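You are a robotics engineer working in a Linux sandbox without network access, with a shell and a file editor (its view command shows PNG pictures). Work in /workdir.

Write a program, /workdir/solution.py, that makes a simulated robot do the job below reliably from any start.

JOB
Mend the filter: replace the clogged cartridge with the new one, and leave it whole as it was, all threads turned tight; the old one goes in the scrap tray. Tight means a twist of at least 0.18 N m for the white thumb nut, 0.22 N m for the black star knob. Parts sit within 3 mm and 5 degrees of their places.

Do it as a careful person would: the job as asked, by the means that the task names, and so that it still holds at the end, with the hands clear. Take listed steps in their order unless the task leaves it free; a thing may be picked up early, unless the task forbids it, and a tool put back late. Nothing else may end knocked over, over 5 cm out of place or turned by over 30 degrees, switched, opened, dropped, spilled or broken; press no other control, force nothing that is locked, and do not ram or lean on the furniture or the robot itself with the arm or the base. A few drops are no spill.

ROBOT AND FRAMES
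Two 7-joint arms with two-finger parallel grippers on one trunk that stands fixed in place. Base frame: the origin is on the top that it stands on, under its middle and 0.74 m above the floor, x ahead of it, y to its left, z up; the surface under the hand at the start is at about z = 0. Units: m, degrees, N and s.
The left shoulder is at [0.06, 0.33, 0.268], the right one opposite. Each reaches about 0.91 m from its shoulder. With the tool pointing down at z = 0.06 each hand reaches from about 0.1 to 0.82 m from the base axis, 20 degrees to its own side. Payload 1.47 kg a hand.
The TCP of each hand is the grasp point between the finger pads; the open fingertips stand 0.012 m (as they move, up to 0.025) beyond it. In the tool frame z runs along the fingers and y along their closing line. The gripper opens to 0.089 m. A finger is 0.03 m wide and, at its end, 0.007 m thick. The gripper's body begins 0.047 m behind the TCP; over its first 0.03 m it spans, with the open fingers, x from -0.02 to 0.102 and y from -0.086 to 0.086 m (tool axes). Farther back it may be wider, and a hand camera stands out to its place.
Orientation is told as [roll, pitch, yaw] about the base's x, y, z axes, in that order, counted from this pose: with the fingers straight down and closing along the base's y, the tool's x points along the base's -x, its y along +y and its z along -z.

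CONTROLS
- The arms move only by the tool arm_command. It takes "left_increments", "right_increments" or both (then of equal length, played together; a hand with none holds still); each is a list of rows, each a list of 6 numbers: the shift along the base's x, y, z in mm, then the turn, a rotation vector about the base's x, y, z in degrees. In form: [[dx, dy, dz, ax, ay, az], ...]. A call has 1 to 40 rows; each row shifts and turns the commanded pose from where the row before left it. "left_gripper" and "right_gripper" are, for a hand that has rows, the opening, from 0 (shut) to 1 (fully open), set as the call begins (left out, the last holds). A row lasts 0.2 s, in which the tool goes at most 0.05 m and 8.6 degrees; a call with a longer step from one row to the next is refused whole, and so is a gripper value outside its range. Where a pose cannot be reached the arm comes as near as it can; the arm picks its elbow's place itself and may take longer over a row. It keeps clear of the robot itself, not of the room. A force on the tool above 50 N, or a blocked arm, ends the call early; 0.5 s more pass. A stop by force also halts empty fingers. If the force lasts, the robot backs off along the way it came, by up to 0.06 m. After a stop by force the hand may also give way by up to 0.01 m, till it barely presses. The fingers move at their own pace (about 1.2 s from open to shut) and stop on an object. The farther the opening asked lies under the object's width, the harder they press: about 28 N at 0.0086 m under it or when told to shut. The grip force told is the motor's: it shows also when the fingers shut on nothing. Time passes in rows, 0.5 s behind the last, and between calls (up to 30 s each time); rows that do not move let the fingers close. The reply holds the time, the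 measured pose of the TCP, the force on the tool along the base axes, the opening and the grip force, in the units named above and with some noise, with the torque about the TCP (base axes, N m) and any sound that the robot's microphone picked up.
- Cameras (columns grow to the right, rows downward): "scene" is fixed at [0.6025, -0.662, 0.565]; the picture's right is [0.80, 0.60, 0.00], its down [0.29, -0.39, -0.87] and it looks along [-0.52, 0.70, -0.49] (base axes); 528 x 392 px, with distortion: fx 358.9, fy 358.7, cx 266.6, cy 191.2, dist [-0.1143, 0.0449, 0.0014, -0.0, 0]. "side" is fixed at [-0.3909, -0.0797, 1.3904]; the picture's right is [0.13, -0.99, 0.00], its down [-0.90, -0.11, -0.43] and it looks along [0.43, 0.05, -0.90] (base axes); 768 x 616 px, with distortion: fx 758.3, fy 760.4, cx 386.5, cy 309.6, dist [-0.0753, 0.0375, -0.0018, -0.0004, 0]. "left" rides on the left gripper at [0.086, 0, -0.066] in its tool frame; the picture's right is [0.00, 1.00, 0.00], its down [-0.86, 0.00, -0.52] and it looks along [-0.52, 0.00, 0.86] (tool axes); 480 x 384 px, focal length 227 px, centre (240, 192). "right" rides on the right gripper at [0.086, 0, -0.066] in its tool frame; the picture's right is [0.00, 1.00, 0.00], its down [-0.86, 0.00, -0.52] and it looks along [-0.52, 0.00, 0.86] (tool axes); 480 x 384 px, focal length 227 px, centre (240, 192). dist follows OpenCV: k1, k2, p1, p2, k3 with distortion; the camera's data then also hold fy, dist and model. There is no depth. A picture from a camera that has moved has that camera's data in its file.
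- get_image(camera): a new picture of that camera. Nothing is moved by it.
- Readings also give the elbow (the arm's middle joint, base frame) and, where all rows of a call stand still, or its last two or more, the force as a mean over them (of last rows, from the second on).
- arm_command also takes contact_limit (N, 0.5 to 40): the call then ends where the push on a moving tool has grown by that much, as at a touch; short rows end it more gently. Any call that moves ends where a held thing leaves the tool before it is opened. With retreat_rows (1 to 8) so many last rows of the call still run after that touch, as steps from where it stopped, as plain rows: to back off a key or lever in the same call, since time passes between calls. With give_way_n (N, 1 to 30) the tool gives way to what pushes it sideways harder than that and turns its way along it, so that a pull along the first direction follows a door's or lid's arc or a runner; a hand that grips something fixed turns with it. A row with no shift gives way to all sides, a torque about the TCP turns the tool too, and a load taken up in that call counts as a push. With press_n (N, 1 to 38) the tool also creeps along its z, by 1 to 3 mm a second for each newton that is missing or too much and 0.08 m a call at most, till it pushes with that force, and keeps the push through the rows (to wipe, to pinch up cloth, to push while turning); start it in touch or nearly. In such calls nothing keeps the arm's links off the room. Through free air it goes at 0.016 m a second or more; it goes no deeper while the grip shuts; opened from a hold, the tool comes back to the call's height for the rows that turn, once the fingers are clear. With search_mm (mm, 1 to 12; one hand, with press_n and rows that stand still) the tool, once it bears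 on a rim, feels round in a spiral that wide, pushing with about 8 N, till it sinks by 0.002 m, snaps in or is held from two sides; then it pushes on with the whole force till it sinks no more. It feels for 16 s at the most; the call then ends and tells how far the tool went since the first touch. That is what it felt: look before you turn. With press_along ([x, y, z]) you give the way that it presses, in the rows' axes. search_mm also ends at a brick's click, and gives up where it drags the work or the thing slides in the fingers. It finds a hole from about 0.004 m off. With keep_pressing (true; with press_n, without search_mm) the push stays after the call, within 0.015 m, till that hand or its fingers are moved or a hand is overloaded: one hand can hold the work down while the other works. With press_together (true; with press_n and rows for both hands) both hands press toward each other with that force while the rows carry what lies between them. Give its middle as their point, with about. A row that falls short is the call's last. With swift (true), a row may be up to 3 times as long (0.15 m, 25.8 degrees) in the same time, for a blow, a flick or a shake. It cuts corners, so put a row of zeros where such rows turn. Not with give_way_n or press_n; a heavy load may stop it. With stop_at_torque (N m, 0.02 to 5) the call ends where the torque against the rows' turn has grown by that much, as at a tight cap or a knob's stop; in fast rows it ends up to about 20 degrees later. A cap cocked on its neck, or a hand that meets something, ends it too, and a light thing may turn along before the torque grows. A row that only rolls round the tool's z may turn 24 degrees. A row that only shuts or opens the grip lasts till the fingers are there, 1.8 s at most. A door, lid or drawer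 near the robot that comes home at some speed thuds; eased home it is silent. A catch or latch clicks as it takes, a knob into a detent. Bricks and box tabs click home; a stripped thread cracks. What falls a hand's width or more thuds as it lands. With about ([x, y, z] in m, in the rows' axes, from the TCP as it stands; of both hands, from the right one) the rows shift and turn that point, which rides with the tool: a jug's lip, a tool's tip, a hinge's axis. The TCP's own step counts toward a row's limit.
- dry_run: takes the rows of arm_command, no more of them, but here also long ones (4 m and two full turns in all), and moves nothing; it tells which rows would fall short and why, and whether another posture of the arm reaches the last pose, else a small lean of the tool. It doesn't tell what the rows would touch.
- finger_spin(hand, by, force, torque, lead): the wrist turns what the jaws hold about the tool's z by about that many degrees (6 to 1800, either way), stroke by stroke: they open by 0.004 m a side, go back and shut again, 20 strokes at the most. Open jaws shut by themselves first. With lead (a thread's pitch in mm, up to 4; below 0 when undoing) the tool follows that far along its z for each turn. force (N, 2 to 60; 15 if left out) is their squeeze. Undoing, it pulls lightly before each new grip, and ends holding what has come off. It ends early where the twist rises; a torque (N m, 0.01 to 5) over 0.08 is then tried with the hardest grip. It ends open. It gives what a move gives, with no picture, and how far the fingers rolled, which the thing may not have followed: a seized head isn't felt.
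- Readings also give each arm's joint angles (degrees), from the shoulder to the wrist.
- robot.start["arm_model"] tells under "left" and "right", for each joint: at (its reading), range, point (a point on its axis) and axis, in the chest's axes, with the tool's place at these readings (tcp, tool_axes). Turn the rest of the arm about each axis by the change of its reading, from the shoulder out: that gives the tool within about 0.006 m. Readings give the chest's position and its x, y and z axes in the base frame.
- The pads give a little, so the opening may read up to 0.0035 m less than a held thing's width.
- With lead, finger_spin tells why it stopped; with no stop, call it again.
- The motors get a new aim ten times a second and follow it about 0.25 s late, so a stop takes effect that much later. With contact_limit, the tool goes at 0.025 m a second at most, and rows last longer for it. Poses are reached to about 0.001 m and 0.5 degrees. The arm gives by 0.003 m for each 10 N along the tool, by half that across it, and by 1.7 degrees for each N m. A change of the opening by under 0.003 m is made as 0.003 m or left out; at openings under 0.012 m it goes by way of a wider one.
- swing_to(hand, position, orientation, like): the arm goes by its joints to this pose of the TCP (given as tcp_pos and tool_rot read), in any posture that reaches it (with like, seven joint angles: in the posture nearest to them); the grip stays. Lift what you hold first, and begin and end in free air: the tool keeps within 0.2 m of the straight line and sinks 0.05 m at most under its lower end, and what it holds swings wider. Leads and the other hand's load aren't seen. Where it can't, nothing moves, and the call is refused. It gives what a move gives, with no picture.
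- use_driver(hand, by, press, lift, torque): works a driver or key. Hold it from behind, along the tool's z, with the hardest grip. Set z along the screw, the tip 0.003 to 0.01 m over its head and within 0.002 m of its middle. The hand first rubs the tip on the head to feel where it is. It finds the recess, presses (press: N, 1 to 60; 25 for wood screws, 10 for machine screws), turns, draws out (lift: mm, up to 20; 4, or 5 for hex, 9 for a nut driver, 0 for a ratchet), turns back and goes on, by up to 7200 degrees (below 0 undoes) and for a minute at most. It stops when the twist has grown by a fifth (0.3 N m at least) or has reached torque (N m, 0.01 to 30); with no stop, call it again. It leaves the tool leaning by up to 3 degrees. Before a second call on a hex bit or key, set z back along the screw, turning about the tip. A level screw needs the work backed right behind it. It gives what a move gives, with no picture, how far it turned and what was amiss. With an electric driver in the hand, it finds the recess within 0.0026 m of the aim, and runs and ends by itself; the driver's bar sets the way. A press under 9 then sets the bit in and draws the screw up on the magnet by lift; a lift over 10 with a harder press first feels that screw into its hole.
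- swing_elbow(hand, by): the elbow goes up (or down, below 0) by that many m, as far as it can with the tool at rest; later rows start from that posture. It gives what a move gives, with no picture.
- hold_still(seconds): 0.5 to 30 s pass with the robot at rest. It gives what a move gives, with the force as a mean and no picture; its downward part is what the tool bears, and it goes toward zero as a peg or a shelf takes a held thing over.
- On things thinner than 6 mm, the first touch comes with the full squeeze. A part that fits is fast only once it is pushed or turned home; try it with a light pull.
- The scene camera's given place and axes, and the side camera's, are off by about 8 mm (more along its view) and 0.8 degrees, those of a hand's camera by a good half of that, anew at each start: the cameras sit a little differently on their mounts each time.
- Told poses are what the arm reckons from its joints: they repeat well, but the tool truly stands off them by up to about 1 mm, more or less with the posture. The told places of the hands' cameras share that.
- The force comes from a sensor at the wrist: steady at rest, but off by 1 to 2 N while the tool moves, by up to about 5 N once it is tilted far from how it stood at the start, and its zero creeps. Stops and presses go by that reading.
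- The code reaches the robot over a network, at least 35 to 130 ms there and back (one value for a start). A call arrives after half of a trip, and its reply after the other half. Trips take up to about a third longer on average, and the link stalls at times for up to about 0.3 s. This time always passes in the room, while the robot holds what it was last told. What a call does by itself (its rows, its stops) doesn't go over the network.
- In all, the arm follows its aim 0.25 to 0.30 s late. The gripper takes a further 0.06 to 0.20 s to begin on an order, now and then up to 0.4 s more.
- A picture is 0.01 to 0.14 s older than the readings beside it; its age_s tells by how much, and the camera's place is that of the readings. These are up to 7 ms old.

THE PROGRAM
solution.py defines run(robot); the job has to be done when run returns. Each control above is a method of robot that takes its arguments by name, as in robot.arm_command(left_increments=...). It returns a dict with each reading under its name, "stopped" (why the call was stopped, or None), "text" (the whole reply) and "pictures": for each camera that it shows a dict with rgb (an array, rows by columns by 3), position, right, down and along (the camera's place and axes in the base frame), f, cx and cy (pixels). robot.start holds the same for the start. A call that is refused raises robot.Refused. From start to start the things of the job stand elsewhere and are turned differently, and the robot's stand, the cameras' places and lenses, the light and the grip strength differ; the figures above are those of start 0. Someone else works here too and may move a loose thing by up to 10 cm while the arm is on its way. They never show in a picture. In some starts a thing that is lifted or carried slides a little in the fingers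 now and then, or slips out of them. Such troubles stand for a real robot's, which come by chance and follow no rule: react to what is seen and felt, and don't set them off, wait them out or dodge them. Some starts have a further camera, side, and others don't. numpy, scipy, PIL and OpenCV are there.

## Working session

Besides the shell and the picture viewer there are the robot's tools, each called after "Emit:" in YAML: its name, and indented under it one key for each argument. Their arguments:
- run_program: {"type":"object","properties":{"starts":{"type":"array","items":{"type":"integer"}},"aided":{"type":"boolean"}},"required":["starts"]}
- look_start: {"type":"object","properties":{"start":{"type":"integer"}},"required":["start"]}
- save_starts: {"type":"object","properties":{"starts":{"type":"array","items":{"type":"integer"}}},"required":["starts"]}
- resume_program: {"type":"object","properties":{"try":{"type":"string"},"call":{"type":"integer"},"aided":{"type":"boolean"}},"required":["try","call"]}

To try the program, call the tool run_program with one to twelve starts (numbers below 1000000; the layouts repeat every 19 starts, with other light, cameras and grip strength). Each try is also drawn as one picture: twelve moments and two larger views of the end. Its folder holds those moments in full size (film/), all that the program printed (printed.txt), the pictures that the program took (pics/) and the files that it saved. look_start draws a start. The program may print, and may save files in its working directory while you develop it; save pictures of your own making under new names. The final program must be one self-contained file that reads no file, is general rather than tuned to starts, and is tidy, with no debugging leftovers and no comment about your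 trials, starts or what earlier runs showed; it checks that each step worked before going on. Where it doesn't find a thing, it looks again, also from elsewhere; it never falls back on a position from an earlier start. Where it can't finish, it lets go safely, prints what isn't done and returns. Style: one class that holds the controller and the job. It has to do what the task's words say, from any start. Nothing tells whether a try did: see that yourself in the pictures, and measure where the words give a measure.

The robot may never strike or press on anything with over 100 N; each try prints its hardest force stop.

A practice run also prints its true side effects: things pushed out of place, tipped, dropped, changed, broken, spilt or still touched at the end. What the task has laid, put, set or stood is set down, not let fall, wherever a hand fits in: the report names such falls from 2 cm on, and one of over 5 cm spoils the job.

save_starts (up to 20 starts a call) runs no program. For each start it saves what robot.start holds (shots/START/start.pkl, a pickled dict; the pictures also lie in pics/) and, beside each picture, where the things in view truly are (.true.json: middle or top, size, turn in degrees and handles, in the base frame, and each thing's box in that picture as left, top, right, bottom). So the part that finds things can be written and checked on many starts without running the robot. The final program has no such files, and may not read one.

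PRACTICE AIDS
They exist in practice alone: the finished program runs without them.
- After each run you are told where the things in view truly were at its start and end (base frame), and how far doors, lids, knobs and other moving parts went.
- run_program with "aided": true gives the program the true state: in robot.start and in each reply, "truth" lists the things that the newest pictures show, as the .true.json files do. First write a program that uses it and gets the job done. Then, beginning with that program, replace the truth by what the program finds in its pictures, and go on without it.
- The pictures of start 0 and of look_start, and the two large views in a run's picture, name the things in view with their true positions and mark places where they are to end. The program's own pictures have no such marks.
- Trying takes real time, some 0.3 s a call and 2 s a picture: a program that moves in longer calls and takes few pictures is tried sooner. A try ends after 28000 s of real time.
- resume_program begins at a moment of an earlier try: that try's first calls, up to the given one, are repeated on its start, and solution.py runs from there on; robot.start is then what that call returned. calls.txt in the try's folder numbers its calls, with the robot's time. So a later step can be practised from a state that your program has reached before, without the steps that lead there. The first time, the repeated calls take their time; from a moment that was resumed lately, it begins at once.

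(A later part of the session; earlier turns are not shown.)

```bash
cd /workdir && sed -n 1,420p dev/core.py
```

```text
"""Mend the wine filter: knob, bell and nut off, swap the cartridge, everything back on, tight."""
from collections import namedtuple

import cv2
import numpy as np
from scipy.ndimage import gaussian_filter1d
from scipy.spatial.transform import Rotation

HANDS = ("left", "right")
DOWN = np.diag([-1.0, 1.0, -1.0])  # the tool's axes at roll = pitch = yaw = 0
UP = np.array([0.0, 0.0, 1.0])
STILL = [0.0] * 6
CAMERA, CAMERA_AXIS = np.array([0.086, 0, -0.066]), np.array([-0.52, 0, 0.855])  # tool frame
FULL_OPENING = 0.0888
LEANS = np.arange(-66.0, 56, 11)  # of the tool, at which a part may be grasped and set down
PLAY = 0.026  # how much wider than a part the fingers open
ROD_TIP = 0.160
BELL_WALL = 0.041  # from the bell's axis
TRAVEL_HEIGHT = 0.2  # over all loose things, wherever they may have been put meanwhile
TRAY_FLOOR = 0.004
LEAFLET = (0.42, 0.15, 0.265)  # width, depth and height of its sloping board
TABLE = np.array([1.25, 0.85])
OVERHANG = (0.01, 0.08)  # how far the arms may reach beyond the table's ends and its side behind the leaflet
SHOULDERS = np.array([[0.06, 0.33, 0], [0.06, -0.33, 0]])
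REST = np.array([5.0, -15, 0, 58.5, 0, 136.5, -85])  # joint angles of an arm that stands up, out of the way
ATTEMPTS = 12
FAIR_FIT, GOOD_FIT, SURE_FIT = 0.22, 0.28, 0.36  # shares of an outline that a picture has to bear out

# seat: height of the foot on the filter; grip, width: height and width of the grasp on an upright
# part; lean: of the tool, so that the palm clears the rod; catch: how far over its seat a part meets
# its thread; torque: what counts as tight; handle, span: height and width of the grasp on a fallen
# part; tilts: how it can rest.
Part = namedtuple("Part", "radius height seat grip width lean catch torque handle span tilts")
Grasp = namedtuple("Grasp", "cost position axes handle width")
CARTRIDGE = Part(0.028, 0.060, 0.034, 0.044, 0.055, 33, 0.0, 0.0, 0.030, 0.055, (0, 90))
PARTS = {
    "knob": Part(0.019, 0.028, 0.147, 0.033, 0.037, 0, 0.006, 0.22, 0.021, 0.037, (0, 58, 90, 180)),
    "bell": Part(0.043, 0.113, 0.034, 0.120, 0.032, 0, 0.0, 0.0, 0.110, 0.032, (0, 90, 132, 180)),
    "nut": Part(0.020, 0.020, 0.094, 0.0325, 0.027, 0, 0.006, 0.18, 0.008, 0.039, (0, 110, 180)),
    "old cartridge": CARTRIDGE,
    "new cartridge": CARTRIDGE,
}

WOOD, DULL, WHITE, BLACK, BLUE, PINK, YELLOW, GLASS, ANY = range(9)
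# Cylinders (bottom, top, radius, colour) that make up each thing; flat ones are holes.
SHAPES = {
    "filter": [(0.0045, 0.0422, 0.05, BLUE), (0.0422, 0.0422, 0.045, BLUE)],
    "knob": [(0, 0.02, 0.011, BLACK), (0.0146, 0.0266, 0.0177, BLACK)],
    "bell": [(0, 0.008, 0.043, GLASS), (0.006, 0.085, 0.042, GLASS), (0.093, 0.113, 0.016, BLUE),
             (0.113, 0.113, 0.003, ANY)],
    "nut": [(0, 0.004, 0.02, WHITE), (0.002, 0.02, 0.014, WHITE), (0, 0, 0.005, ANY), (0.02, 0.02, 0.005, ANY)],
    **{name: [(0, 0.005, 0.028, caps), (0.003, 0.057, 0.027, pleats), (0.055, 0.06, 0.028, caps),
              (0, 0, 0.0142, ANY), (0.06, 0.06, 0.0142, ANY)]
       for name, caps, pleats in (("old cartridge", PINK, ANY), ("new cartridge", WHITE, DULL))},
}
# Level rings (radius, height, colour) by which a thing is first spotted: one list for each way it rests.
MARKS = {
    "filter": [[(0.047, 0.03, BLUE), (0.011, 0.135, BLUE), (0.011, 0.168, BLACK), (0.12, 0, WOOD)]],
    "tray": [[(0.025, 0.01, YELLOW), (0.055, 0.015, YELLOW), (0.1, 0.015, WOOD)]],
    "knob": [[(0.004, 0.016, BLACK), (0.011, 0.016, BLACK), (0.035, 0.016, WOOD)]],
    "bell": [[(0.004, z, BLUE), (0.011, z, BLUE)] for z in (0.103, 0.043, 0.015)],
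    "nut": [[(0.009, 0.012, WHITE), (0.013, 0.01, WHITE), (0.034, 0.012, WOOD)]],
    "old cartridge": [[(0.01, 0.03, PINK), (0.021, 0.04, PINK)]],
    "new cartridge": [[(0.018, 0.03, DULL), (0.02, 0.05, WHITE), (0.05, 0.05, WOOD), (0.06, 0.01, WOOD)]],
}

# Balls (x, y, z, radius) that fill the hand behind its fingers, in the tool frame.
HAND_BALLS = [(0, 0, -0.075, 0.03), (0, 0.025, -0.1, 0.035), (0, -0.025, -0.1, 0.035),
              (0.084, 0, -0.068, 0.024), (0.06, 0, -0.11, 0.022), (0, 0, -0.14, 0.048),
              (0, 0, -0.18, 0.05), (0, 0, -0.225, 0.055), (0, 0, -0.27, 0.055)]
# Capsules (end, end, radius) of the robot's stand.
STAND = [((0, 0, 0), (0, 0, 0.02), 0.055), ((-0.09, 0, 0.072), (0.05, 0, 0.072), 0.032),
         ((-0.01, 0, 0.09), (-0.07, 0, 0.33), 0.03), ((-0.07, 0, 0.33), (-0.15, 0, 0.78), 0.08),
         ((0.06, 0.33, 0), (0.06, 0.33, 0.25), 0.055), ((0.06, -0.33, 0), (0.06, -0.33, 0.25), 0.055)]
# Upright cylinders (radius, height) around the things that the arm does not move.
BOUNDS = {"filter": [(0.085, 0.008), (0.075, 0.028), (0.05, 0.042), (0.006, ROD_TIP)], "tray": [(0.088, 0.03)]}
# Points of the table to look at when something is missing.
SWEEP = [(0.25, 0.15, 0), (0.25, -0.15, 0), (0.45, 0.3, 0), (0.3, -0.45, 0), (0.05, 0.1, 0), (0.5, 0, 0)]


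class FilterMender:
    def __init__(self, robot):
        self.robot = robot
        self.now = dict(robot.start)
        self.hand = "left"
        self.places = {}  # foot of each thing whose place is known
        self.spines = {name: UP for name in PARTS}  # axis of each part, from its foot to its top
        self.last_seen = {}
        self.leaflet = self.table = None  # x, y, yaw
        self.overview = []  # pictures of the whole table
        self.evidence = {hand: [] for hand in HANDS}  # equations for calibrate()
        self.mount_error = {hand: np.zeros(6) for hand in HANDS}
        self.held = None
        self.offset = self.spine = None  # foot and axis of the held part in the tool frame
        self.narrowest = 0.0  # opening under which the fingers have lost it
        self.put_down = set()  # parts that last left the fingers as they should
        self.setbacks = 0
        self.failures = []  # hand, TCP and tool axes of poses that were tried in vain
        self.way_back = []  # joint postures of the last route, in reverse
        self.dice = np.random.default_rng(0)

    # ---------------------------------------------------------------- readings and plain moves

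    def call(self, control, **arguments):
        try:
            reply = getattr(self.robot, control)(**arguments)
        except self.robot.Refused as refusal:
            raise RuntimeError(f"{control} was refused: {refusal}") from refusal
        self.now.update(reply)
        if self.held:
            self.last_seen[self.held] = self.tcp() * [1, 1, 0]
            if self.read("opening") < self.narrowest:
                name, self.held = self.held, None
                raise RuntimeError(f"the {name} slipped out of the fingers")
        return reply

    def read(self, what, hand=None):
        return np.array(self.now[f"{hand or self.hand}_{what}"], float)

    def tcp(self, hand=None):
        return self.read("tcp_pos", hand)

    def axes(self, hand=None):
        return Rotation.from_euler("xyz", self.read("tool_rot", hand), degrees=True).as_matrix() @ DOWN

    @staticmethod
    def facing(yaw, lean=0):
        """Tool axes for a yaw (or many), with the camera's side lowered by lean."""
        angles = np.stack(np.broadcast_arrays(0.0, -lean, yaw), -1)
        return Rotation.from_euler("xyz", angles, degrees=True).as_matrix() @ DOWN

    @staticmethod
    def fingertip(opening):
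        return 0.025 - 0.013 * (opening / FULL_OPENING) ** 3

    def rows(self, rows, **options):
        return self.call("arm_command", **{f"{self.hand}_increments": rows}, **options)["stopped"]

    def follow(self, positions, axes, **options):
        """Go through tool poses at a gentle, even pace; tells why the move was stopped, if it was."""
        positions, axes = np.vstack([self.tcp(), positions]), np.concatenate([[self.axes()], axes])
        turns = Rotation.from_matrix(axes[1:] @ axes[:-1].transpose(0, 2, 1)).as_rotvec(degrees=True)
        rows = []
        for step in np.hstack([np.diff(positions, axis=0) * 1000, turns]):
            count = int(max(np.linalg.norm(step[:3]) / 20, np.linalg.norm(step[3:]) / 7)) + 1
            rows += [(step / count).tolist()] * count
        for first in range(0, len(rows), 40):
            stopped = self.rows(rows[first:first + 40], **options)
            if stopped:
                return stopped
        return None

    def move(self, position, axes=None, **options):
        return self.follow([position], [self.axes() if axes is None else axes], **options)

    def settle(self, position, axes):
        for _ in range(3):
            if np.linalg.norm(self.tcp() - position) > 0.0004:
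                self.move(position, axes)

    def set_opening(self, opening):
        self.rows([STILL], **{f"{self.hand}_gripper": float(min(1.0, opening / FULL_OPENING))})

    # ---------------------------------------------------------------- kinematics and clearance

    def forward(self, hand, joints):
        """TCP, tool axes, joint points and joint axes for each row of joint angles."""
        model, chest = self.robot.start["arm_model"][hand], np.array(self.robot.start["chest position"])
        joints = np.atleast_2d(joints)
        turn, shift = np.tile(np.eye(3), (len(joints), 1, 1)), np.zeros((len(joints), 3))
        points, axes = [], []
        for i in range(7):
            point, axis = np.array(model["point"][i]) + chest, np.array(model["axis"][i])
            points.append(turn @ point + shift)
            axes.append(turn @ axis)
            step = Rotation.from_rotvec(np.outer(joints[:, i] - model["at"][i], axis), degrees=True).as_matrix()
            shift = shift + np.einsum("nij,nj->ni", turn, point - step @ point)
            turn = turn @ step
        return (turn @ (model["tcp"] + chest) + shift, turn @ np.array(model["tool_axes"]).T,
                np.stack(points, 1), np.stack(axes, 1))

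    def inverse(self, hand, positions, axes):
        """Elbow-up joint angles for tool poses, and the degrees left to the nearest joint limit."""
        positions, axes = np.atleast_2d(positions), np.reshape(axes, (-1, 3, 3))
        side = 1 if hand == "right" else -1
        wrist = positions - 0.25 * axes[:, :, 2] - SHOULDERS[HANDS.index(hand)]
        bearing = np.degrees(np.arctan2(wrist[:, 1], wrist[:, 0]))
        yaw = np.degrees(np.arctan2(-axes[:, 0, 1], axes[:, 1, 1]))
        joints = np.tile([0.0, -10, 0, 120, 0, 70, 0], (len(wrist), 1))
        joints[:, 0], joints[:, 6] = side * bearing, side * (bearing - yaw) - 180
        for _ in range(25):
            tcp, reached, points, spins = self.forward(hand, joints)
            error = np.hstack([positions - tcp,
                               0.2 * Rotation.from_matrix(axes @ reached.transpose(0, 2, 1)).as_rotvec()])
            jacobian = np.concatenate([np.cross(spins, tcp[:, None] - points), 0.2 * spins], 2)
            jacobian[:, 2] = 0
            gram = jacobian.transpose(0, 2, 1) @ jacobian + 1e-5 * np.eye(6)
            step = (jacobian @ np.linalg.solve(gram, error[..., None]))[..., 0]
            joints += np.degrees(step) * np.minimum(1, 0.4 / (np.abs(step).max(1, keepdims=True) + 1e-9))
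        joints[:, 6] = (joints[:, 6] + 180) % 360 - 180
        low, high = np.array([[-150, -70, -90, 10, -100, 12, -175], [150, 100, 90, 181, 100, 170, 175]])
        room = np.minimum(joints - low, high - joints).min(1)
        return joints, np.where(np.linalg.norm(error, axis=1) < 3e-4, room, -90)

    def balls(self, hand, joints, opening, load=()):
        """Centres and radii of balls that fill the fingers, the load, the hand and the arm."""
        tcp, axes, points, _ = self.forward(hand, joints)
        fingers = [(0, side * (opening / 2 + out), z, radius) for side in (-1, 1)
                   for out, z, radius in ((0.002, 0.004, 0.014), (0.008, -0.026, 0.018), (0.018, -0.06, 0.024))]
        tool = np.array(fingers + list(load) + HAND_BALLS)
        shoulder, elbow, wrist = points[:, 1], points[:, 3], points[:, 5]
        arm = [wrist + (elbow - wrist) * t for t in (0, 0.25, 0.5, 0.75, 1)]
        arm += [shoulder + (elbow - shoulder) * t for t in (0.5, 0)]
        centres = np.concatenate([tcp[:, None] + tool[:, :3] @ axes.transpose(0, 2, 1), np.stack(arm, 1)], 1)
        return centres, np.r_[tool[:, 3], 0.08, 0.08, 0.08, 0.09, 0.10, 0.10, 0.10]

    @staticmethod
    def local(pose, points):
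        """Points as seen from a pose (x, y, yaw)."""
        return (points - pose * [1, 1, 0]) @ Rotation.from_euler("z", pose[2], degrees=True).as_matrix()

    @staticmethod
    def placed(poses, points):
        """Points that are given as seen from a pose, for each of many poses."""
        turns = Rotation.from_euler("z", poses[:, 2:], degrees=True).as_matrix()
        return (poses * [1, 1, 0])[:, None] + points @ turns.transpose(0, 2, 1)

    def within_table(self, points):
        return (TABLE / 2 - np.abs(self.local(self.table, points)[..., :2])).min(-1)

    def gap_to_room(self, points):
        """Only the side of the table that the leaflet faces, where people work, is taken to be open.

        Until the table has been seen, the arms keep close to their shoulders and to the middle ahead of them.
        """
        if self.table is None:
            corners, sides = np.vstack([SHOULDERS, SHOULDERS / 2 + [0.33, 0, 0]]), self.ring(1.0, 16).T
            return ((corners @ sides).max(0) + 0.21 - points @ sides).min(-1)
        x, y, _ = np.moveaxis(self.local(self.table, points), -1, 0)
        return (TABLE / 2 + OVERHANG - np.stack([np.abs(x), y], -1)).min(-1)

    def gap_to_things(self, points, skip=None):
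        """Distance of points from the stand and from all on the table, but for what stands at skip."""
        gap = np.full(points.shape[:-1], 1.0)
        for a, b, radius in STAND:
            line = np.subtract(b, a)
            along = np.clip((points - a) @ line / (line @ line), 0, 1)
            gap = np.minimum(gap, np.linalg.norm(points - a - along[..., None] * line, axis=-1) - radius)
        for name, foot in self.places.items():
            if skip is None or np.linalg.norm(foot[:2] - skip[:2]) > (0.06 if name == "tray" else 0.015):
                spine = self.spines.get(name, UP)
                along = (points - foot) @ spine
                out = np.linalg.norm(points - foot - along[..., None] * spine, axis=-1)
                for radius, height in BOUNDS.get(name) or [PARTS[name][:2]]:
                    beyond = np.maximum(along - height, -along)
                    gap = np.minimum(gap, np.hypot((out - radius).clip(0), beyond.clip(0)))
        if self.leaflet is not None:
            width, depth, height = LEAFLET
            x, y, z = np.moveaxis(self.local(self.leaflet, points), -1, 0)
            face = (z * depth - (y + depth / 2) * height) / np.hypot(depth, height)
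            profile = np.max([face, z - height, np.abs(y - 0.022) - depth / 2 - 0.022], 0)
            gap = np.minimum(gap, np.hypot(profile.clip(0), (np.abs(x) - width / 2).clip(0)))
        return gap

    def clearance(self, hand, joints, opening, load=(), skip=None):
        """Least gap of the arm to things, and to the robot itself and the room beyond the table."""
        centres, radii = self.balls(hand, joints, opening, load)
        things = self.gap_to_things(centres[:, :-2], skip) - radii[:-2]
        table = (centres[..., 2] - radii)[:, 6 + len(load):]
        other = HANDS[1 - HANDS.index(hand)]
        posture = REST if other == self.hand else self.read("joint angles", other)
        others, other_radii = self.balls(other, posture, FULL_OPENING)
        apart = np.linalg.norm(centres[:, :, None] - others[0], axis=-1) - radii[:, None] - other_radii - 0.035
        own = np.linalg.norm(centres[:, :-7, None] - centres[:, None, -2:], axis=-1) - radii[:-7, None] - radii[-2:]
        room = self.gap_to_room(centres) - radii
        return np.minimum(things.min(1), table.min(1)), np.hstack([apart.min(2), own.min(2), room]).min(1)

    def load(self):
        if not self.held:
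            return []
        part = PARTS[self.held]
        return [(*(self.offset + self.spine * part.height * share), part.radius * 1.15) for share in (0.2, 0.6)]

    # ---------------------------------------------------------------- planning

    def least_gap(self):
        """The balls are generous, so after setbacks they may overlap a thing a little."""
        return max(0.003 - 0.003 * self.setbacks, -0.015)

    def rate(self, hand, positions, axes, opening, rise=0.0, skip=None):
        """Cost of tool poses and of a lift from them: infinite where out of reach or blocked."""
        lifts = np.linspace(0, np.maximum(rise, TRAVEL_HEIGHT - positions[:, 2]), 3)
        joints, room = self.inverse(hand, (positions + lifts[..., None] * UP).reshape(-1, 3), np.tile(axes, (3, 1, 1)))
        gap, apart = self.clearance(hand, joints, opening, skip=skip)
        cost = ((0.05 - gap).clip(0) / 0.01 + (0.003 - gap).clip(0) / 0.001 + ((0.06 - apart).clip(0) / 0.02) ** 2
                + (20 - room).clip(0) / 8 + np.abs(joints[:, [4, 6]]) @ [1 / 100, 1 / 150])
        cost = np.where((room > 2) & (gap > self.least_gap()) & (apart > 0.003), cost, np.inf).reshape(3, -1).max(0)
        for failed_hand, position, failed_axes in self.failures:
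            near = np.linalg.norm((positions - position)[:, :2], axis=1) < 0.06
            cost += (failed_hand == hand) * near * (2 + 6 * (axes[:, :, 0] @ failed_axes[:, 0]).clip(0) ** 4)
        return cost

    def best_yaw(self, hand, name, foot, offset=None, lean=None, rise=0.08):
        """Cost and tool axes of the best way to hold a part with its foot at a place."""
        part = PARTS[name]
        axes = self.facing(np.arange(-180.0, 180, 10), part.lean if lean is None else lean)
        positions = foot - axes @ (self.usual_offset(part) if offset is None else offset)
        cost = self.rate(hand, positions, axes, part.span + PLAY, rise, foot)
        return cost.min(), axes[cost.argmin()]

    @staticmethod
    def usual_offset(part):
        lean = np.radians(part.lean)
        return np.array([part.grip * np.sin(lean), 0, part.grip * np.cos(lean) + 0.008 * (part.lean > 0)])

    @staticmethod
    def extent(name, cosine):
        """How far a part reaches from its foot in a direction that has this cosine with its axis."""
        sine = np.sqrt(np.clip(1 - np.square(cosine), 0, 1))
        return np.max([z * cosine + radius * sine for *ends, radius, _ in SHAPES[name] for z in ends], 0)

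    def resting(self, name, point, spine):
        """Foot and axis of a part over a point of the table, in the way of resting that is nearest to spine."""
        tilt = min(np.radians(PARTS[name].tilts), key=lambda tilt: abs(np.arccos(np.clip(spine[2], -1, 1)) - tilt))
        bearing = np.arctan2(spine[1], spine[0])
        spine = np.array([np.sin(tilt) * np.cos(bearing), np.sin(tilt) * np.sin(bearing), np.cos(tilt)])
        return np.r_[point[:2], self.extent(name, -spine[2])], spine

    def righting(self, name, spines, handle):
        """Cost of setting a part down at each of LEANS, if its axis lies along spines in the tool frame.

        It is least where the part comes to stand, and more where it has to be taken up once again.
        """
        tilts = np.array(PARTS[name].tilts)
        off = np.abs(np.degrees(np.arccos((spines @ self.facing(0.0, LEANS)[:, 2].T).clip(-1, 1)))[..., None] - tilts)
        steady = np.where(tilts, 10, 0.55 * np.degrees(np.arctan2(SHAPES[name][0][2], PARTS[name].height / 2)))
        cost = (off / 8 + (off - steady).clip(0) + np.where(tilts, 10 + tilts / 7, 0)).min(-1)
        return np.where((LEANS < 35) | (handle > 0.1), cost + (np.abs(LEANS) - 45).clip(0) / 6, np.inf)

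    def best_grasp(self, hand, name, foot, spine):
        """The best way to grasp a part as it rests: as usual, leaning out of a corner, or so as to stand it up.

        A fallen bell whose neck is out of reach is pinched by its rim, with one finger in its mouth.
        """
        part, grasps = PARTS[name], []
        if spine[2] > 0.999:
            cost, axes = self.best_yaw(hand, name, foot, rise=self.rise(foot))
            grasps.append(Grasp(cost, foot - axes @ self.usual_offset(part), axes, part.handle, part.width))
            if cost < 12 or self.from_rod(foot) < 0.008:
                return grasps[0]
            ways = [(part.grip - 0.015, 0, part.width, np.arange(0, 360, 30), 8)]
        else:
            around = np.arange(0, 360, 30 if spine[2] < -0.9 else 180)
            ways = [(part.handle, 0, part.span, around, 0), (part.height / 2, 0, 2 * part.radius, [0, 180], 3),
                    (part.height / 2, 0, part.height, [90, 270], 6)]
            ways += [(0.012, side * BELL_WALL, 0.003, around, 0) for side in (-1, 1) if name == "bell"]
        for handle, aside, width, turns, extra in ways:
            if width < FULL_OPENING - 0.01:
                rolls = [0, -10, 10] if abs(spine[2]) > 0.9 else [0, -25, 25, -50, 50]
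                turn, lean, roll = (values.ravel() for values in np.meshgrid(turns, LEANS, rolls))
                axes = self.facing(np.degrees(np.arctan2(spine[1], spine[0])) + turn, lean)
                axes = Rotation.from_rotvec(np.outer(roll, spine), degrees=True).as_matrix() @ axes
                opening, tip = min(max(width, part.span) + PLAY, FULL_OPENING), self.fingertip(width)
                positions = foot + spine * handle + axes @ [0, aside, 0.009 - tip]
                lowest = positions[:, 2] + tip * axes[:, 2, 2] - np.abs(axes[:, 2, :2]) @ [0.015, opening / 2 + 0.007]
                raised = (0.003 - lowest).clip(0)
                positions[:, 2] += raised
                cost = self.rate(hand, positions, axes, opening, 0.08, foot) + np.abs(roll) / 25 + extra
                cost += self.righting(name, spine @ axes, handle).min(1) + raised / 0.002
                inward = axes[:, :, 2] @ spine
                palm = ((foot - positions) * axes[:, :, 2]).sum(1) - self.extent(name, -inward)
                cost[(palm < -0.04) | (raised > 0.008) | (inward < (0.83 if aside else -2))] = np.inf
                best = cost.argmin()
                grasps.append(Grasp(cost[best], positions[best], axes[best], handle, width))
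        return min(grasps, key=lambda grasp: grasp.cost)

    def lifts(self, position, axes):
        """Ways up from a pose to a travelling height, as lists of joint postures, the likeliest first."""
        heights = np.array([TRAVEL_HEIGHT, 0.26, 0.32, 0.4, 0.5])
        joints, room = self.inverse(self.hand, position * [1, 1, 0] + np.outer(heights, UP), [axes] * len(heights))
        ways = [[posture] for posture in joints[(room >= 0) & (heights > position[2] + 0.01)]]
        return [[]] + ways if position[2] > TRAVEL_HEIGHT - 0.01 else ways + [[]]

    def routes(self, position, axes):
        """Ways to a pose as lists of joint postures: straight or over a height, by the way back, or with detours."""
        begin, (goal, room) = self.read("joint angles"), self.inverse(self.hand, position, axes)
        if room[0] < 0:
            return
        if np.linalg.norm((position - self.tcp())[:2]) < 0.03 and np.trace(axes @ self.axes().T) > 2.8:
            yield [begin, *goal]
        firsts = [[begin, *way] for way in self.lifts(self.tcp(), self.axes())]
        lasts = [[*way, *goal] for way in self.lifts(position, axes)]
        ends = [(firsts[i], lasts[k]) for i, k in sorted(np.ndindex(len(firsts), len(lasts)), key=max)]
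        yield from (first + last for first, last in ends)
        yield from ([begin, *self.way_back, *last] for last in lasts)
        points = self.dice.uniform([-0.25, -0.4, 0.3], [0.4, 0.4, 0.6], (400, 3)) + SHOULDERS[HANDS.index(self.hand)]
        joints, room = self.inverse(self.hand, points, self.facing(self.dice.uniform(-180, 180, len(points))))
        joints = joints[(room > 5) & (np.minimum(*self.clearance(self.hand, joints, FULL_OPENING, self.load())) > 0.03)]
        for count in range(400 if len(joints) else 0):
            first, last = ends[count % len(ends)]
            detour = joints[self.dice.integers(len(joints), size=1 + count // 200)]
            detour[:, 6] = (first[-1][6] + last[0][6]) / 2
            yield first + list(detour) + last

    def plan(self, position, axes):
        """The first route that keeps well clear of everything, or else the best in clearance and length."""
        lowest, best = min(self.tcp()[2], position[2]) - 0.015, (np.inf, np.inf, None)
        for count, stops in enumerate(self.routes(position, axes)):
            route = stops[:1]
            for goal in stops[1:]:
                hops = int(np.max(np.abs(goal - route[-1]) / [50, 40, 60, 50, 60, 60, 120])) + 1
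                route += list(np.linspace(route[-1], goal, hops + 1)[1:])
            path = np.concatenate([np.linspace(a, b, 14) for a, b in zip(route, route[1:])])
            track = self.forward(self.hand, path)[0]
            gap, apart = self.clearance(self.hand, path, float(self.read("opening")), self.load())
            too_near, too_wide = (max(min(wanted, gaps[0], gaps[-1]) - 0.003 - gaps.min(), 0)
                                  for gaps, wanted in ((gap, 0.03), (apart, 0.05)))
            if (track[:, 2].min() > lowest and apart.min() > min(0, apart[0]) - 0.005
                    and (too_near == 0 or gap.min() > self.least_gap() - 0.005)):
                tolls = (0.03 if self.held else 0.01) + 0.02 * (track[1:, 2] < TRAVEL_HEIGHT - 0.01)
```

```bash
cd /workdir && sed -n 420,850p dev/core.py
```

```text
                tolls = (0.03 if self.held else 0.01) + 0.02 * (track[1:, 2] < TRAVEL_HEIGHT - 0.01)
                lack = too_near + 0.5 * too_wide
                cost = lack + np.linalg.norm(np.diff(track, axis=0), axis=1) @ tolls
                best = min(best, (cost, lack, route), key=lambda choice: choice[0])
            if best[1] <= (0.008 + count * 1e-4 if count > 40 else 0):
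                break
        if best[2] is None:
            raise RuntimeError("there is no free way for the arm")
        return best[2]

    def creep(self, route):
        """Follow joint postures slowly, by rows, and bring the elbow back up where it strays from them."""
        for a, b in zip(route, route[1:]):
            positions, axes, points, _ = self.forward(self.hand, np.linspace(a, b, int(np.abs(b - a).max() / 6) + 2))
            stopped = self.follow(positions[1:], axes[1:])
            if stopped:
                return stopped
            if np.linalg.norm(self.read("elbow") - points[-1, 3]) > 0.02:
                self.call("swing_elbow", hand=self.hand, by=0.2)
        return None

    def swing(self, joints, position, axes):
        angles = Rotation.from_matrix(axes @ DOWN).as_euler("xyz", degrees=True)
        try:
            return self.call("swing_to", hand=self.hand, position=position.tolist(), orientation=angles.tolist(),
                             like=joints.tolist())["stopped"]
        except RuntimeError:
            return self.creep([self.read("joint angles"), joints])

    def travel(self, position, axes):
        """Swing the empty hand to a pose; with a part in the fingers, go the same way slowly."""
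        position = np.asarray(position)
        self.failures.append((self.hand, position, axes))
        route = self.plan(position, axes)
        if self.held:
            stopped = self.creep(route) or self.move(position, axes)
        else:
            positions, turns = self.forward(self.hand, route)[:2]
            positions[-1], turns[-1], stopped = position, axes, None
            for stop in zip(route[1:], positions[1:], turns[1:]):
                stopped = stopped or self.swing(*stop)
        if stopped or np.linalg.norm(self.tcp() - position) > 0.01:
            raise RuntimeError(f"the arm did not get there: {stopped}")
        self.failures.pop()
        self.way_back = route[-2::-1]

    def rest(self):
        position, axes, *_ = self.forward(self.hand, REST)
        self.travel(position[0], axes[0])

    def use(self, hand):
        if hand != self.hand:
            self.rest()
            self.hand, self.way_back = hand, []
            self.calibrate()

    def free_spot(self, hand, name, offset, spine):
        """Cost, foot and tool axes to set a part down, as upright as can be, on bare table near the filter."""
        part, middle = PARTS[name], self.places["filter"]
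        grid = np.mgrid[-0.3:0.301:0.025, -0.3:0.301:0.025, 0:1].reshape(3, -1).T + middle
        away = np.linalg.norm(grid - middle, axis=1)
        gap = np.min([self.gap_to_things(grid + z * UP) for z in (0.0, part.height)], 0) - part.radius
        cost = away / 0.05 + (0.09 - gap).clip(0) / 0.012 + (0.2 - self.within_table(grid)).clip(0) / 0.04
        for other in ("new cartridge", "tray"):
            if other in self.places:
                cost += (0.2 - np.linalg.norm(grid - self.places[other], axis=1)).clip(0) / 0.02
        rings = grid[:, None] + np.vstack([self.ring(part.radius / 2), self.ring(part.radius + 0.03, 12)])
        bare = np.max([self.share([view], rings, WOOD) for view in self.overview], 0) > 0.7
        cost[(gap < 0.035) | (away > 0.3) | ~bare] = np.inf
        leaning, usual = self.righting(name, spine, -offset @ spine), self.is_usual(name, spine)
        best = (np.inf, None, None)
        for i in np.argsort(cost)[:120:1 if usual else 5]:
            for k in np.argsort(leaning)[:1 if usual else 4]:
                if cost[i] + leaning[k] + 2 < best[0]:
                    foot = grid[i] + self.extent(name, -self.facing(0.0, LEANS[k])[2] @ spine) * UP
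                    effort, axes = self.best_yaw(hand, name, foot, offset, LEANS[k], 0.14)
                    effort += cost[i] + leaning[k]
                    if effort < best[0] and not usual:
                        effort += self.best_grasp(hand, name, *self.resting(name, foot, axes @ spine)).cost
                    best = min(best, (effort, foot, axes), key=lambda choice: choice[0])
        return best

    # ---------------------------------------------------------------- pictures

    @staticmethod
    def ramp(values, zero, one):
        return np.clip((values - zero) / (one - zero), 0, 1)

    def look(self, camera=None):
        camera = camera or self.hand
        return self.develop(self.call("get_image", camera=camera)["pictures"][camera], camera)

    def look_from_afar(self):
        return [self.look(camera) for camera in self.robot.start["pictures"] if camera not in HANDS]

    @staticmethod
    def wood_tone(tones):
        """Warmth, greenness and brightness of the table: the warmest of a picture's common tones."""
        lit = np.abs(tones[:, 2] - 4.5) < 0.9
        counts, edges = np.histogram(tones[:, 0], np.arange(0.1, 0.9, 0.02),
                                     weights=lit * np.exp(-((tones[:, 1] - 0.08) / 0.05) ** 2))
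        wood = [edges[(gaussian_filter1d(counts, 2, mode="constant") * np.exp(10 * edges[1:])).argmax()], 0.08, 0]
        for _ in range(4):
            weights = lit * np.exp(-(((tones - wood) * [1, 3, 0] / 0.07) ** 2).sum(1)) + 1e-9
            wood = weights @ tones / weights.sum()
        return wood.astype(np.float32)

    def develop(self, picture, camera):
        """Add maps of colours, judged against the table's wood, and of what the fingers leave in sight."""
        mix = np.array([[1, 0, -1], [-0.5, 1, -0.5], [0.3, 0.5, 0.2]], np.float32)
        rgb = cv2.GaussianBlur(picture["rgb"].astype(np.float32), (0, 0), 0.7) + 4
        tones = np.log(rgb) @ mix.T
        warm, green, bright = np.moveaxis(tones - self.wood_tone(tones[::3, ::3].reshape(-1, 3)), -1, 0)
        ramp = self.ramp
        grey = ramp(warm, -0.06, -0.18) * ramp(warm, -0.75, -0.55) * ramp(abs(green + 0.04), 0.18, 0.1)
        colours = {
            WOOD: ramp(abs(warm), 0.19, 0.11) * ramp(abs(green), 0.07, 0.04) * ramp(bright, -1.6, -1.1),
            DULL: ramp(warm, -0.03, -0.12) * ramp(warm, -0.75, -0.55) * ramp(abs(green + 0.04), 0.18, 0.1),
            WHITE: grey * ramp(bright, -1.4, -0.7),
            BLACK: np.maximum(grey * ramp(bright, 0.2, -0.4), ramp(bright, -1.2, -1.7) * ramp(warm, -0.9, -0.65)),
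            BLUE: ramp(warm, -0.45, -0.7),
            PINK: ramp(green, -0.12, -0.24),
            YELLOW: ramp(warm, 0.2, 0.5) * ramp(green, 0.03, 0.15),
            GLASS: ramp(warm, -0.03, -0.12),
            ANY: np.ones_like(warm),
        }
        light = cv2.GaussianBlur(rgb[..., 1], (0, 0), 12)[..., None] + 10
        view = dict(picture, camera=camera, colours=np.dstack([colours[i] for i in range(ANY + 1)]),
                    shades=rgb @ mix.T * np.float32([1.5, 2, 1]) / light, seen=np.zeros(warm.shape, np.uint8),
                    told=(np.array(picture["position"]), np.array([picture[k] for k in ("right", "down", "along")])))
        view["seen"][1:-1, 1:-1] = 1
        if camera in HANDS:
            opening = self.read("opening", camera)
            tip = self.fingertip(opening) + 0.002
            profile = ((-0.003, tip), (0.011, tip), (0.034, -0.035), (0.04, -0.06), (-0.003, -0.05))
            bodies = [np.array([(x, side * (opening / 2 + out), z) for x in (-0.02, 0.02) for out, z in profile])
                      for side in (-1, 1)]
            if self.held:
                part = PARTS[self.held]
                rim = self.offset + self.ring(part.radius + 0.004) @ self.axes(camera)
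                bodies.append(np.vstack([rim, rim + self.spine * part.height]))
            for body in bodies:
                self.hide(view, self.tcp(camera) + body @ self.axes(camera).T)
            view["seen"][-24:] = 0
        return view

    def hide(self, view, corners):
        cv2.fillConvexPoly(view["seen"], cv2.convexHull(self.project(view, corners).astype(np.int32)), 0)

    def without_fixtures(self, views):
        """Pictures with the leaflet and the filter left out: they have the colours of the parts."""
        board = np.array([(x, y, z) for x in (-0.53, 0.53) for y, z in ((-0.56, 0), (0.5, 1.03), (0.8, 0))]) * LEAFLET
        views = [dict(view, seen=view["seen"].copy()) for view in views]
        for view in views:
            self.hide(view, self.placed(self.leaflet[None], board)[0])
            self.hide(view, np.vstack([self.on_rod(height) + self.ring(0.053, 16) for height in (0, 0.045)]))
        return views

    def eye(self, view):
        """Place and axes of a picture's camera, corrected for how it sits on its mount."""
        position, frame = view["told"]
        error = self.mount_error.get(view["camera"], np.zeros(6))
        return position + error[:3] @ frame, Rotation.from_rotvec(error[3:]).as_matrix().T @ frame

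    def project(self, view, points):
        position, frame = self.eye(view)
        local = (points - position) @ frame.T
        flat = local[..., :2] / local[..., 2:].clip(1e-3)
        if "dist" in view:
            square = (flat ** 2).sum(-1, keepdims=True).clip(0, 4)
            flat = flat * (1 + square * (view["dist"][0] + square * view["dist"][1]))
        return (flat * view["f"] + [view["cx"] - 0.5, view["cy"] - 0.5]).clip(-3000, 3000).astype(np.float32)

    @staticmethod
    def sample(view, pixels, colour):
        """How well pixels show a colour, and whether they are in sight."""
        height, width = view["seen"].shape
        columns, rows = np.moveaxis(np.rint(pixels).clip(0, [width - 1, height - 1]).astype(int), -1, 0)
        return view["colours"][rows, columns, colour], view["seen"][rows, columns]

    @staticmethod
    def contrast(view, inner, outer):
        inside, outside = (cv2.remap(view["shades"], pixels, None, cv2.INTER_LINEAR) for pixels in (inner, outer))
        step = np.linalg.norm(inside - outside, axis=-1)
        return step / (step + 0.3)

    def share(self, views, points, colour):
        """How well the pictures show a colour at each group of points; little where few see it."""
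        hit, total = np.zeros(len(points)), 0.3 * points.shape[-2]
        for view in views:
            fits, seen = self.sample(view, self.project(view, points), colour)
            hit, total = hit + (fits * seen).sum(-1), total + seen.sum(-1)
        return hit / total

    @staticmethod
    def ring(radius, count=8):
        angles = np.arange(count) * 2 * np.pi / count
        return radius * np.c_[np.cos(angles), np.sin(angles), 0 * angles]

    def spots(self, views, name, around, reach):
        """The likeliest points for a thing, with how well its marks show there, the best first."""
        step = max(0.004, reach / 70)
        grid = np.mgrid[-reach:reach:step, -reach:reach:step, 0:1].reshape(3, -1).T + [*around[:2], 0]
        points, scores = [], []
        for marks in MARKS[name]:
            shares = [self.share(views, grid[:, None] + self.ring(radius) + z * UP, colour) + 0.05
                      for radius, z, colour in marks]
            points.append(grid + marks[0][1] * UP)
            taken = self.gap_to_things(points[-1], self.places.get(name)) < 0.003
            weights = np.where(taken, 0.6, 1) * np.where(self.within_table(grid) > -0.01, 1, 0.1)
            scores.append(np.prod(shares, 0) ** (1 / len(marks)) * weights)
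        points, scores, found = np.vstack(points), np.concatenate(scores), []
        for _ in range(3):
            best = scores.argmax()
            near = np.linalg.norm(points - points[best], axis=1) < 0.05
            weight = (scores * near - 0.85 * scores[best]).clip(0)
            found.append((weight @ points / weight.sum(), scores[best]))
            scores = np.where(near, 1e-3, scores)
        return found

    def outline(self, shape, eye):
        """Points, outward normals, lengths and colours of the edges that a shape shows to an eye at (x, 0, z)."""
        edges = []
        for bottom, top, radius, colour in shape:
            rim = self.ring(radius, int(radius * 900) + 14)
            pieces = [(rim + z * UP, np.cross(UP, rim) * 2 * np.pi / len(rim)) for z in {bottom, top}]
            if eye[0] > radius and top > bottom:
                count = int((top - bottom) * 250) + 1
                heights = np.outer(bottom + (np.arange(count) + 0.5) / count * (top - bottom), UP)
                for angle in np.arccos(radius / eye[0]) * np.array([-1, 1]):
                    pieces.append((heights + [radius * np.cos(angle), radius * np.sin(angle), 0],
                                   np.tile(UP * (top - bottom) / count, (count, 1))))
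            points, steps = map(np.concatenate, zip(*pieces))
            rays = (eye - points) / np.linalg.norm(eye - points, axis=1, keepdims=True)
            normals = np.cross(steps, rays)
            lengths = np.linalg.norm(normals, axis=1) + 1e-9
            normals *= (np.sign(((points - UP * (bottom + top) / 2) * normals).sum(1)) / lengths)[:, None]
            depths = np.geomspace(0.001, 0.1, 14)
            if colour == BLACK:  # black on black shows no edge
                depths = np.r_[depths, -depths]
            x, y, z = np.moveaxis(points[:, None] + rays[:, None] * depths[:, None], -1, 0)
            hidden = np.any([(z > low) & (z < high) & (np.hypot(x, y) < r - 1e-4) for low, high, r, kind in shape
                             if kind != GLASS or colour == GLASS], (0, 2))
            lengths *= 0.25 if colour == GLASS else 1
            edges.append([values[~hidden] for values in (points, normals, lengths, np.full(len(points), colour))])
        return [np.concatenate(values) for values in zip(*edges)]

    def agreement(self, views, name, feet, spines, blur):
        """For poses close to the first: the length of outline that the pictures bear out, and its share."""
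        hit, total = np.zeros(len(feet)), 0
        for view in views:
            sight = self.eye(view)[0] - feet
            high = (sight * spines).sum(1, keepdims=True)
            away = np.linalg.norm(sight - high * spines, axis=1, keepdims=True)
            out = (sight - high * spines) / away
            frames = np.stack([out, np.cross(spines, out), spines], 1)
            points, normals, lengths, colours = self.outline(SHAPES[name], np.array([away[0, 0], 0, high[0, 0]]))
            pixel = np.linalg.norm(sight[0] - spines[0] * SHAPES[name][-1][1]) / view["f"]
            width = max(blur, pixel)
            within, inner, outer = (self.project(view, feet[:, None] + (points + normals * step) @ frames)
                                    for step in (-width - 3 * pixel, -width, width))
            fits, seen = self.sample(view, within, colours)
            weights = seen[0] * self.sample(view, outer[0], ANY)[1] * lengths / pixel
            hit += (self.contrast(view, inner, outer) * (0.25 + 0.75 * fits)) @ weights
            total += weights.sum()
        return hit - 0.15 * total, hit / (total + 20)

    def fit(self, views, name, foot, spine=UP, spread=(0.004, 0.004, 0), rounds=10, tipping=0.0):
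        """Fit a thing's outline to the pictures by drawing ever closer guesses: score, quality, foot, spine.

        The thing is shifted by about spread, turned about the vertical, and tipped by about tipping (radians).
        """
        reach = SHAPES[name][-1][1] - 0.01
        mean = np.r_[foot + spine * reach, 0, 0, 0]
        scatter = np.diag(np.r_[spread, tipping, tipping, max(spread) * 30] ** 2)
        for turn in range(rounds):
            guesses = self.dice.multivariate_normal(mean, scatter, 120)
            guesses[0] = mean
            spines = Rotation.from_rotvec(guesses[:, 3:]).apply(spine)
            feet = guesses[:, :3] - spines * reach
            blur = np.clip(0.6 * max(spread) * 0.75 ** turn, 0.0015 * (name == "knob"), 0.004)  # a star is not round
            score, quality = self.agreement(views, name, feet, spines, blur)
            best = np.argsort(-score)[:12]
            steps = guesses[best] - mean
            scatter = 0.25 * scatter + 0.75 * steps.T @ steps / len(best)
            mean = guesses[best].mean(0)
        spine = Rotation.from_rotvec(mean[3:]).apply(spine)
        return score[best].mean(), quality[best].mean(), mean[:3] - spine * reach, spine

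    @staticmethod
    def border(count):
        """Points along the four sides of the square from -1 to 1."""
        steps, ones = np.linspace(-0.85, 0.85, count), np.ones(count)
        return np.c_[np.r_[steps, steps, ones, -ones], np.r_[-ones, ones, steps, steps]]

    def leaflet_scores(self, poses, margin):
        """How well the overview shows the rim of the leaflet's board at poses (x, y, yaw)."""
        width, depth, height = LEAFLET
        sides, border = np.array([[width, 0, 0], [0, depth, height]]), self.border(6)
        inside, outside, print_area = (
            self.placed(poses, border * (0.5 + grow / np.linalg.norm(sides, axis=1)) @ sides + height / 2 * UP)
            for grow in (-margin, margin, -0.04))
        normals = self.placed(poses * [0, 0, 1], np.cross(*sides)[None])[:, 0]
        hit, total = 1, 4
        for view in self.overview:
            inner, outer = self.project(view, inside), self.project(view, outside)
            (white, seen), (wood, seen_too) = self.sample(view, inner, WHITE), self.sample(view, outer, WOOD)
            edge = white * np.maximum(wood, self.contrast(view, inner, outer) * (border[:, 1] > -1))
            seen = seen * seen_too * (((view["position"] - inside[:, 0]) * normals).sum(1, keepdims=True) > 0.01)
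            hit = hit + (seen * edge).reshape(-1, 4, 6).sum(-1)
            total = total + seen.reshape(-1, 4, 6).sum(-1)
        return (hit / total).prod(1) ** 0.25 * (1 - self.share(self.overview, print_area, WOOD)) ** 3

    def table_scores(self, poses, margin):
        """How well the overview shows the table's edges at poses (x, y, yaw); the robot stands within them."""
        inside, outside = (self.placed(poses, np.c_[self.border(12) * (TABLE / 2 + grow), np.zeros(48)])
                           for grow in (-margin, margin))
        hit = 0
        for view in self.overview:
            (wood, seen), (beyond, seen_too) = (self.sample(view, self.project(view, points), WOOD)
                                                for points in (inside, outside))
            hit = hit + wood * (1 - beyond) * seen * seen_too
        carries = [(np.abs(self.local(pose, SHOULDERS)[:, :2]) < TABLE / 2 - 0.03).all() for pose in poses]
        return np.sqrt(hit.reshape(-1, 4, 12).mean(2)).sum(1) * carries

    @staticmethod
    def best_pose(scores, grid, turn):
        """Narrow a grid of poses down to the one with the best score; turn is degrees for each metre of shift."""
        poses, steps = grid.reshape(3, -1).T, np.mgrid[-1:2, -1:2, -1:2].reshape(3, -1).T * [1, 1, turn]
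        for margin in (0.035, 0.022, 0.014, 0.008):
            found = scores(poses, max(margin, 0.016))
            best = poses[np.argsort(-found)[:60]]
            poses = (best[:, None] + steps * 0.45 * margin).reshape(-1, 3)
        return best[0], found.max()

    # ---------------------------------------------------------------- finding things

    def best_view(self, hand, point, distance, lean, earlier=()):
        """Cost, TCP and tool axes for a clear look at a point, from another side than earlier pictures."""
        axes = self.facing(np.arange(-180.0, 180, 15), lean)
        positions = point - axes @ (CAMERA + distance * CAMERA_AXIS)
        cost = self.rate(hand, positions, axes, FULL_OPENING)
        sight = point - np.linspace(0.04, distance, 12)[:, None, None] * (axes @ CAMERA_AXIS)
        cost += (0.03 - self.gap_to_things(sight, np.asarray(point)).min(0)).clip(0) / 0.004
        for view in earlier:
            cost += 8 * (axes[:, :, 1] @ view["told"][1][0]).clip(0) ** 2
        best = cost.argmin()
        return cost[best], positions[best], axes[best]

    def look_at(self, point, distance, leans):
        """Pictures of a point from as many sides as there are leans, as far as the hand gets there."""
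        views = []
        if self.read("opening") < FULL_OPENING - 0.003:
            self.set_opening(FULL_OPENING)
        for lean in leans:
            for farther, steeper in ((1.0, 0), (1.25, 10), (1.6, 25)):
                cost, position, axes = self.best_view(self.hand, point, distance * farther,
                                                      max(lean - steeper, min(lean, 0)), views)
                if cost < 20:
                    self.travel(position, axes)
                    views.append(self.look())
                    break
        return views

    def use_nearer_hand(self, point, distance):
        self.use(min(HANDS, key=lambda hand: self.best_view(hand, point, distance, 0)[0] + 5 * (hand != self.hand)))

    def calibrate(self, equation=None):
        """Least squares for the error of the camera's mount and the rod's place as this arm reckons it."""
        equations = self.evidence[self.hand]
        if equation is not None:
            equations.append(equation)
        if equations:
            weights = 1 / np.r_[0.003, 0.003, 0.008, [np.radians(0.35)] * 3, 0.05, 0.05]
            prior = np.c_[np.diag(weights), weights * np.r_[np.zeros(6), self.places["filter"][:2]]]
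            system = np.vstack([prior, *equations])
            solution = np.linalg.lstsq(system[:, :-1], system[:, -1], rcond=None)[0]
            self.mount_error[self.hand] = solution[:6]
            shift = np.r_[solution[6:], 0] - self.places["filter"]
            for name in [*self.on_filter(), "filter"]:
                self.places[name] = self.places[name] + shift

    def sight(self, view, name, spread):
        """Learn from a picture of the filter's base or of a part at a known place; tells whether it shows."""
        _, quality, foot, _ = self.fit([view], name, self.places[name], spread=[spread] * 3, rounds=14)
        if quality < (FAIR_FIT if name == "filter" else GOOD_FIT):
            return False
        reach = (SHAPES[name][-1][1] - 0.01) * UP
        (position, frame), (told_position, told_frame) = self.eye(view), view["told"]
        seen = frame @ (foot + reach - position)
        along = np.outer(seen, seen) / (seen @ seen)
        weights = ((np.eye(3) - along) / 0.0006 + along / 0.005) * min(1, quality / 0.5) ** 2
        on_rod = self.is_on_rod(name)
        known = told_frame @ (self.places[name] * (UP if on_rod else 1) + reach - told_position) - seen
        self.calibrate(weights @ np.c_[np.eye(3), np.cross(np.eye(3), seen).T, -told_frame[:, :2] * on_rod, known])
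        return True

    def get_bearings(self):
        """Look at the filter from three sides, to learn where this hand's camera sits and the rod stands."""
        top = [name for name in self.on_filter()[-1:] if name != "nut"]
        views = self.look_at(self.on_rod(0.12), 0.24, (0, -10, 5))
        for spread in (0.008, 0.003):
            self.evidence[self.hand], seen = [], 0
            for view in views:
                seen += any([self.sight(view, name, spread) for name in top + ["filter"]])
        if seen < 2:
            self.evidence[self.hand], self.mount_error[self.hand] = [], np.zeros(6)
        return seen >= 2

    def survey(self):
        """Find the leaflet, the filter, the tray and the new cartridge."""
        self.overview = self.look_from_afar() + [self.look(hand) for hand in HANDS]
        for count, point in enumerate(SWEEP):
            self.use("left" if point[1] > 0 else "right")
            self.overview += self.look_at(np.array(point), 0.55, (-25, -20))
            if count == 0:
                continue
            self.table, _ = self.best_pose(self.table_scores, np.mgrid[-0.1:0.55:0.04, -0.36:0.37:0.04, 0:180:5], 110)
            self.leaflet, sure = self.best_pose(self.leaflet_scores,
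                                                np.mgrid[-0.35:0.72:0.04, -0.56:0.57:0.04, -180:180:10], 220)
            self.table[2] += 180 * (np.cos(np.radians(self.table[2] - self.leaflet[2])) < 0)
            self.places, found = {}, {}
            for name in ("tray", "filter", "new cartridge"):
                spot, found[name] = self.spots(self.overview, name, (0.22, 0), 0.5)[0]
                self.places[name] = spot * [1, 1, 0]
            self.places.update({name: self.on_rod(part.seat) for name, part in PARTS.items() if name not in found})
            if found["tray"] > 0.6 and found["filter"] > 0.3 and (sure > 0.5 or count >= 3):
                self.use(self.better_hand("old cartridge", "tray", 0))
                if self.get_bearings():
                    return
        raise RuntimeError("the filter and the tray are not both to be seen")
```

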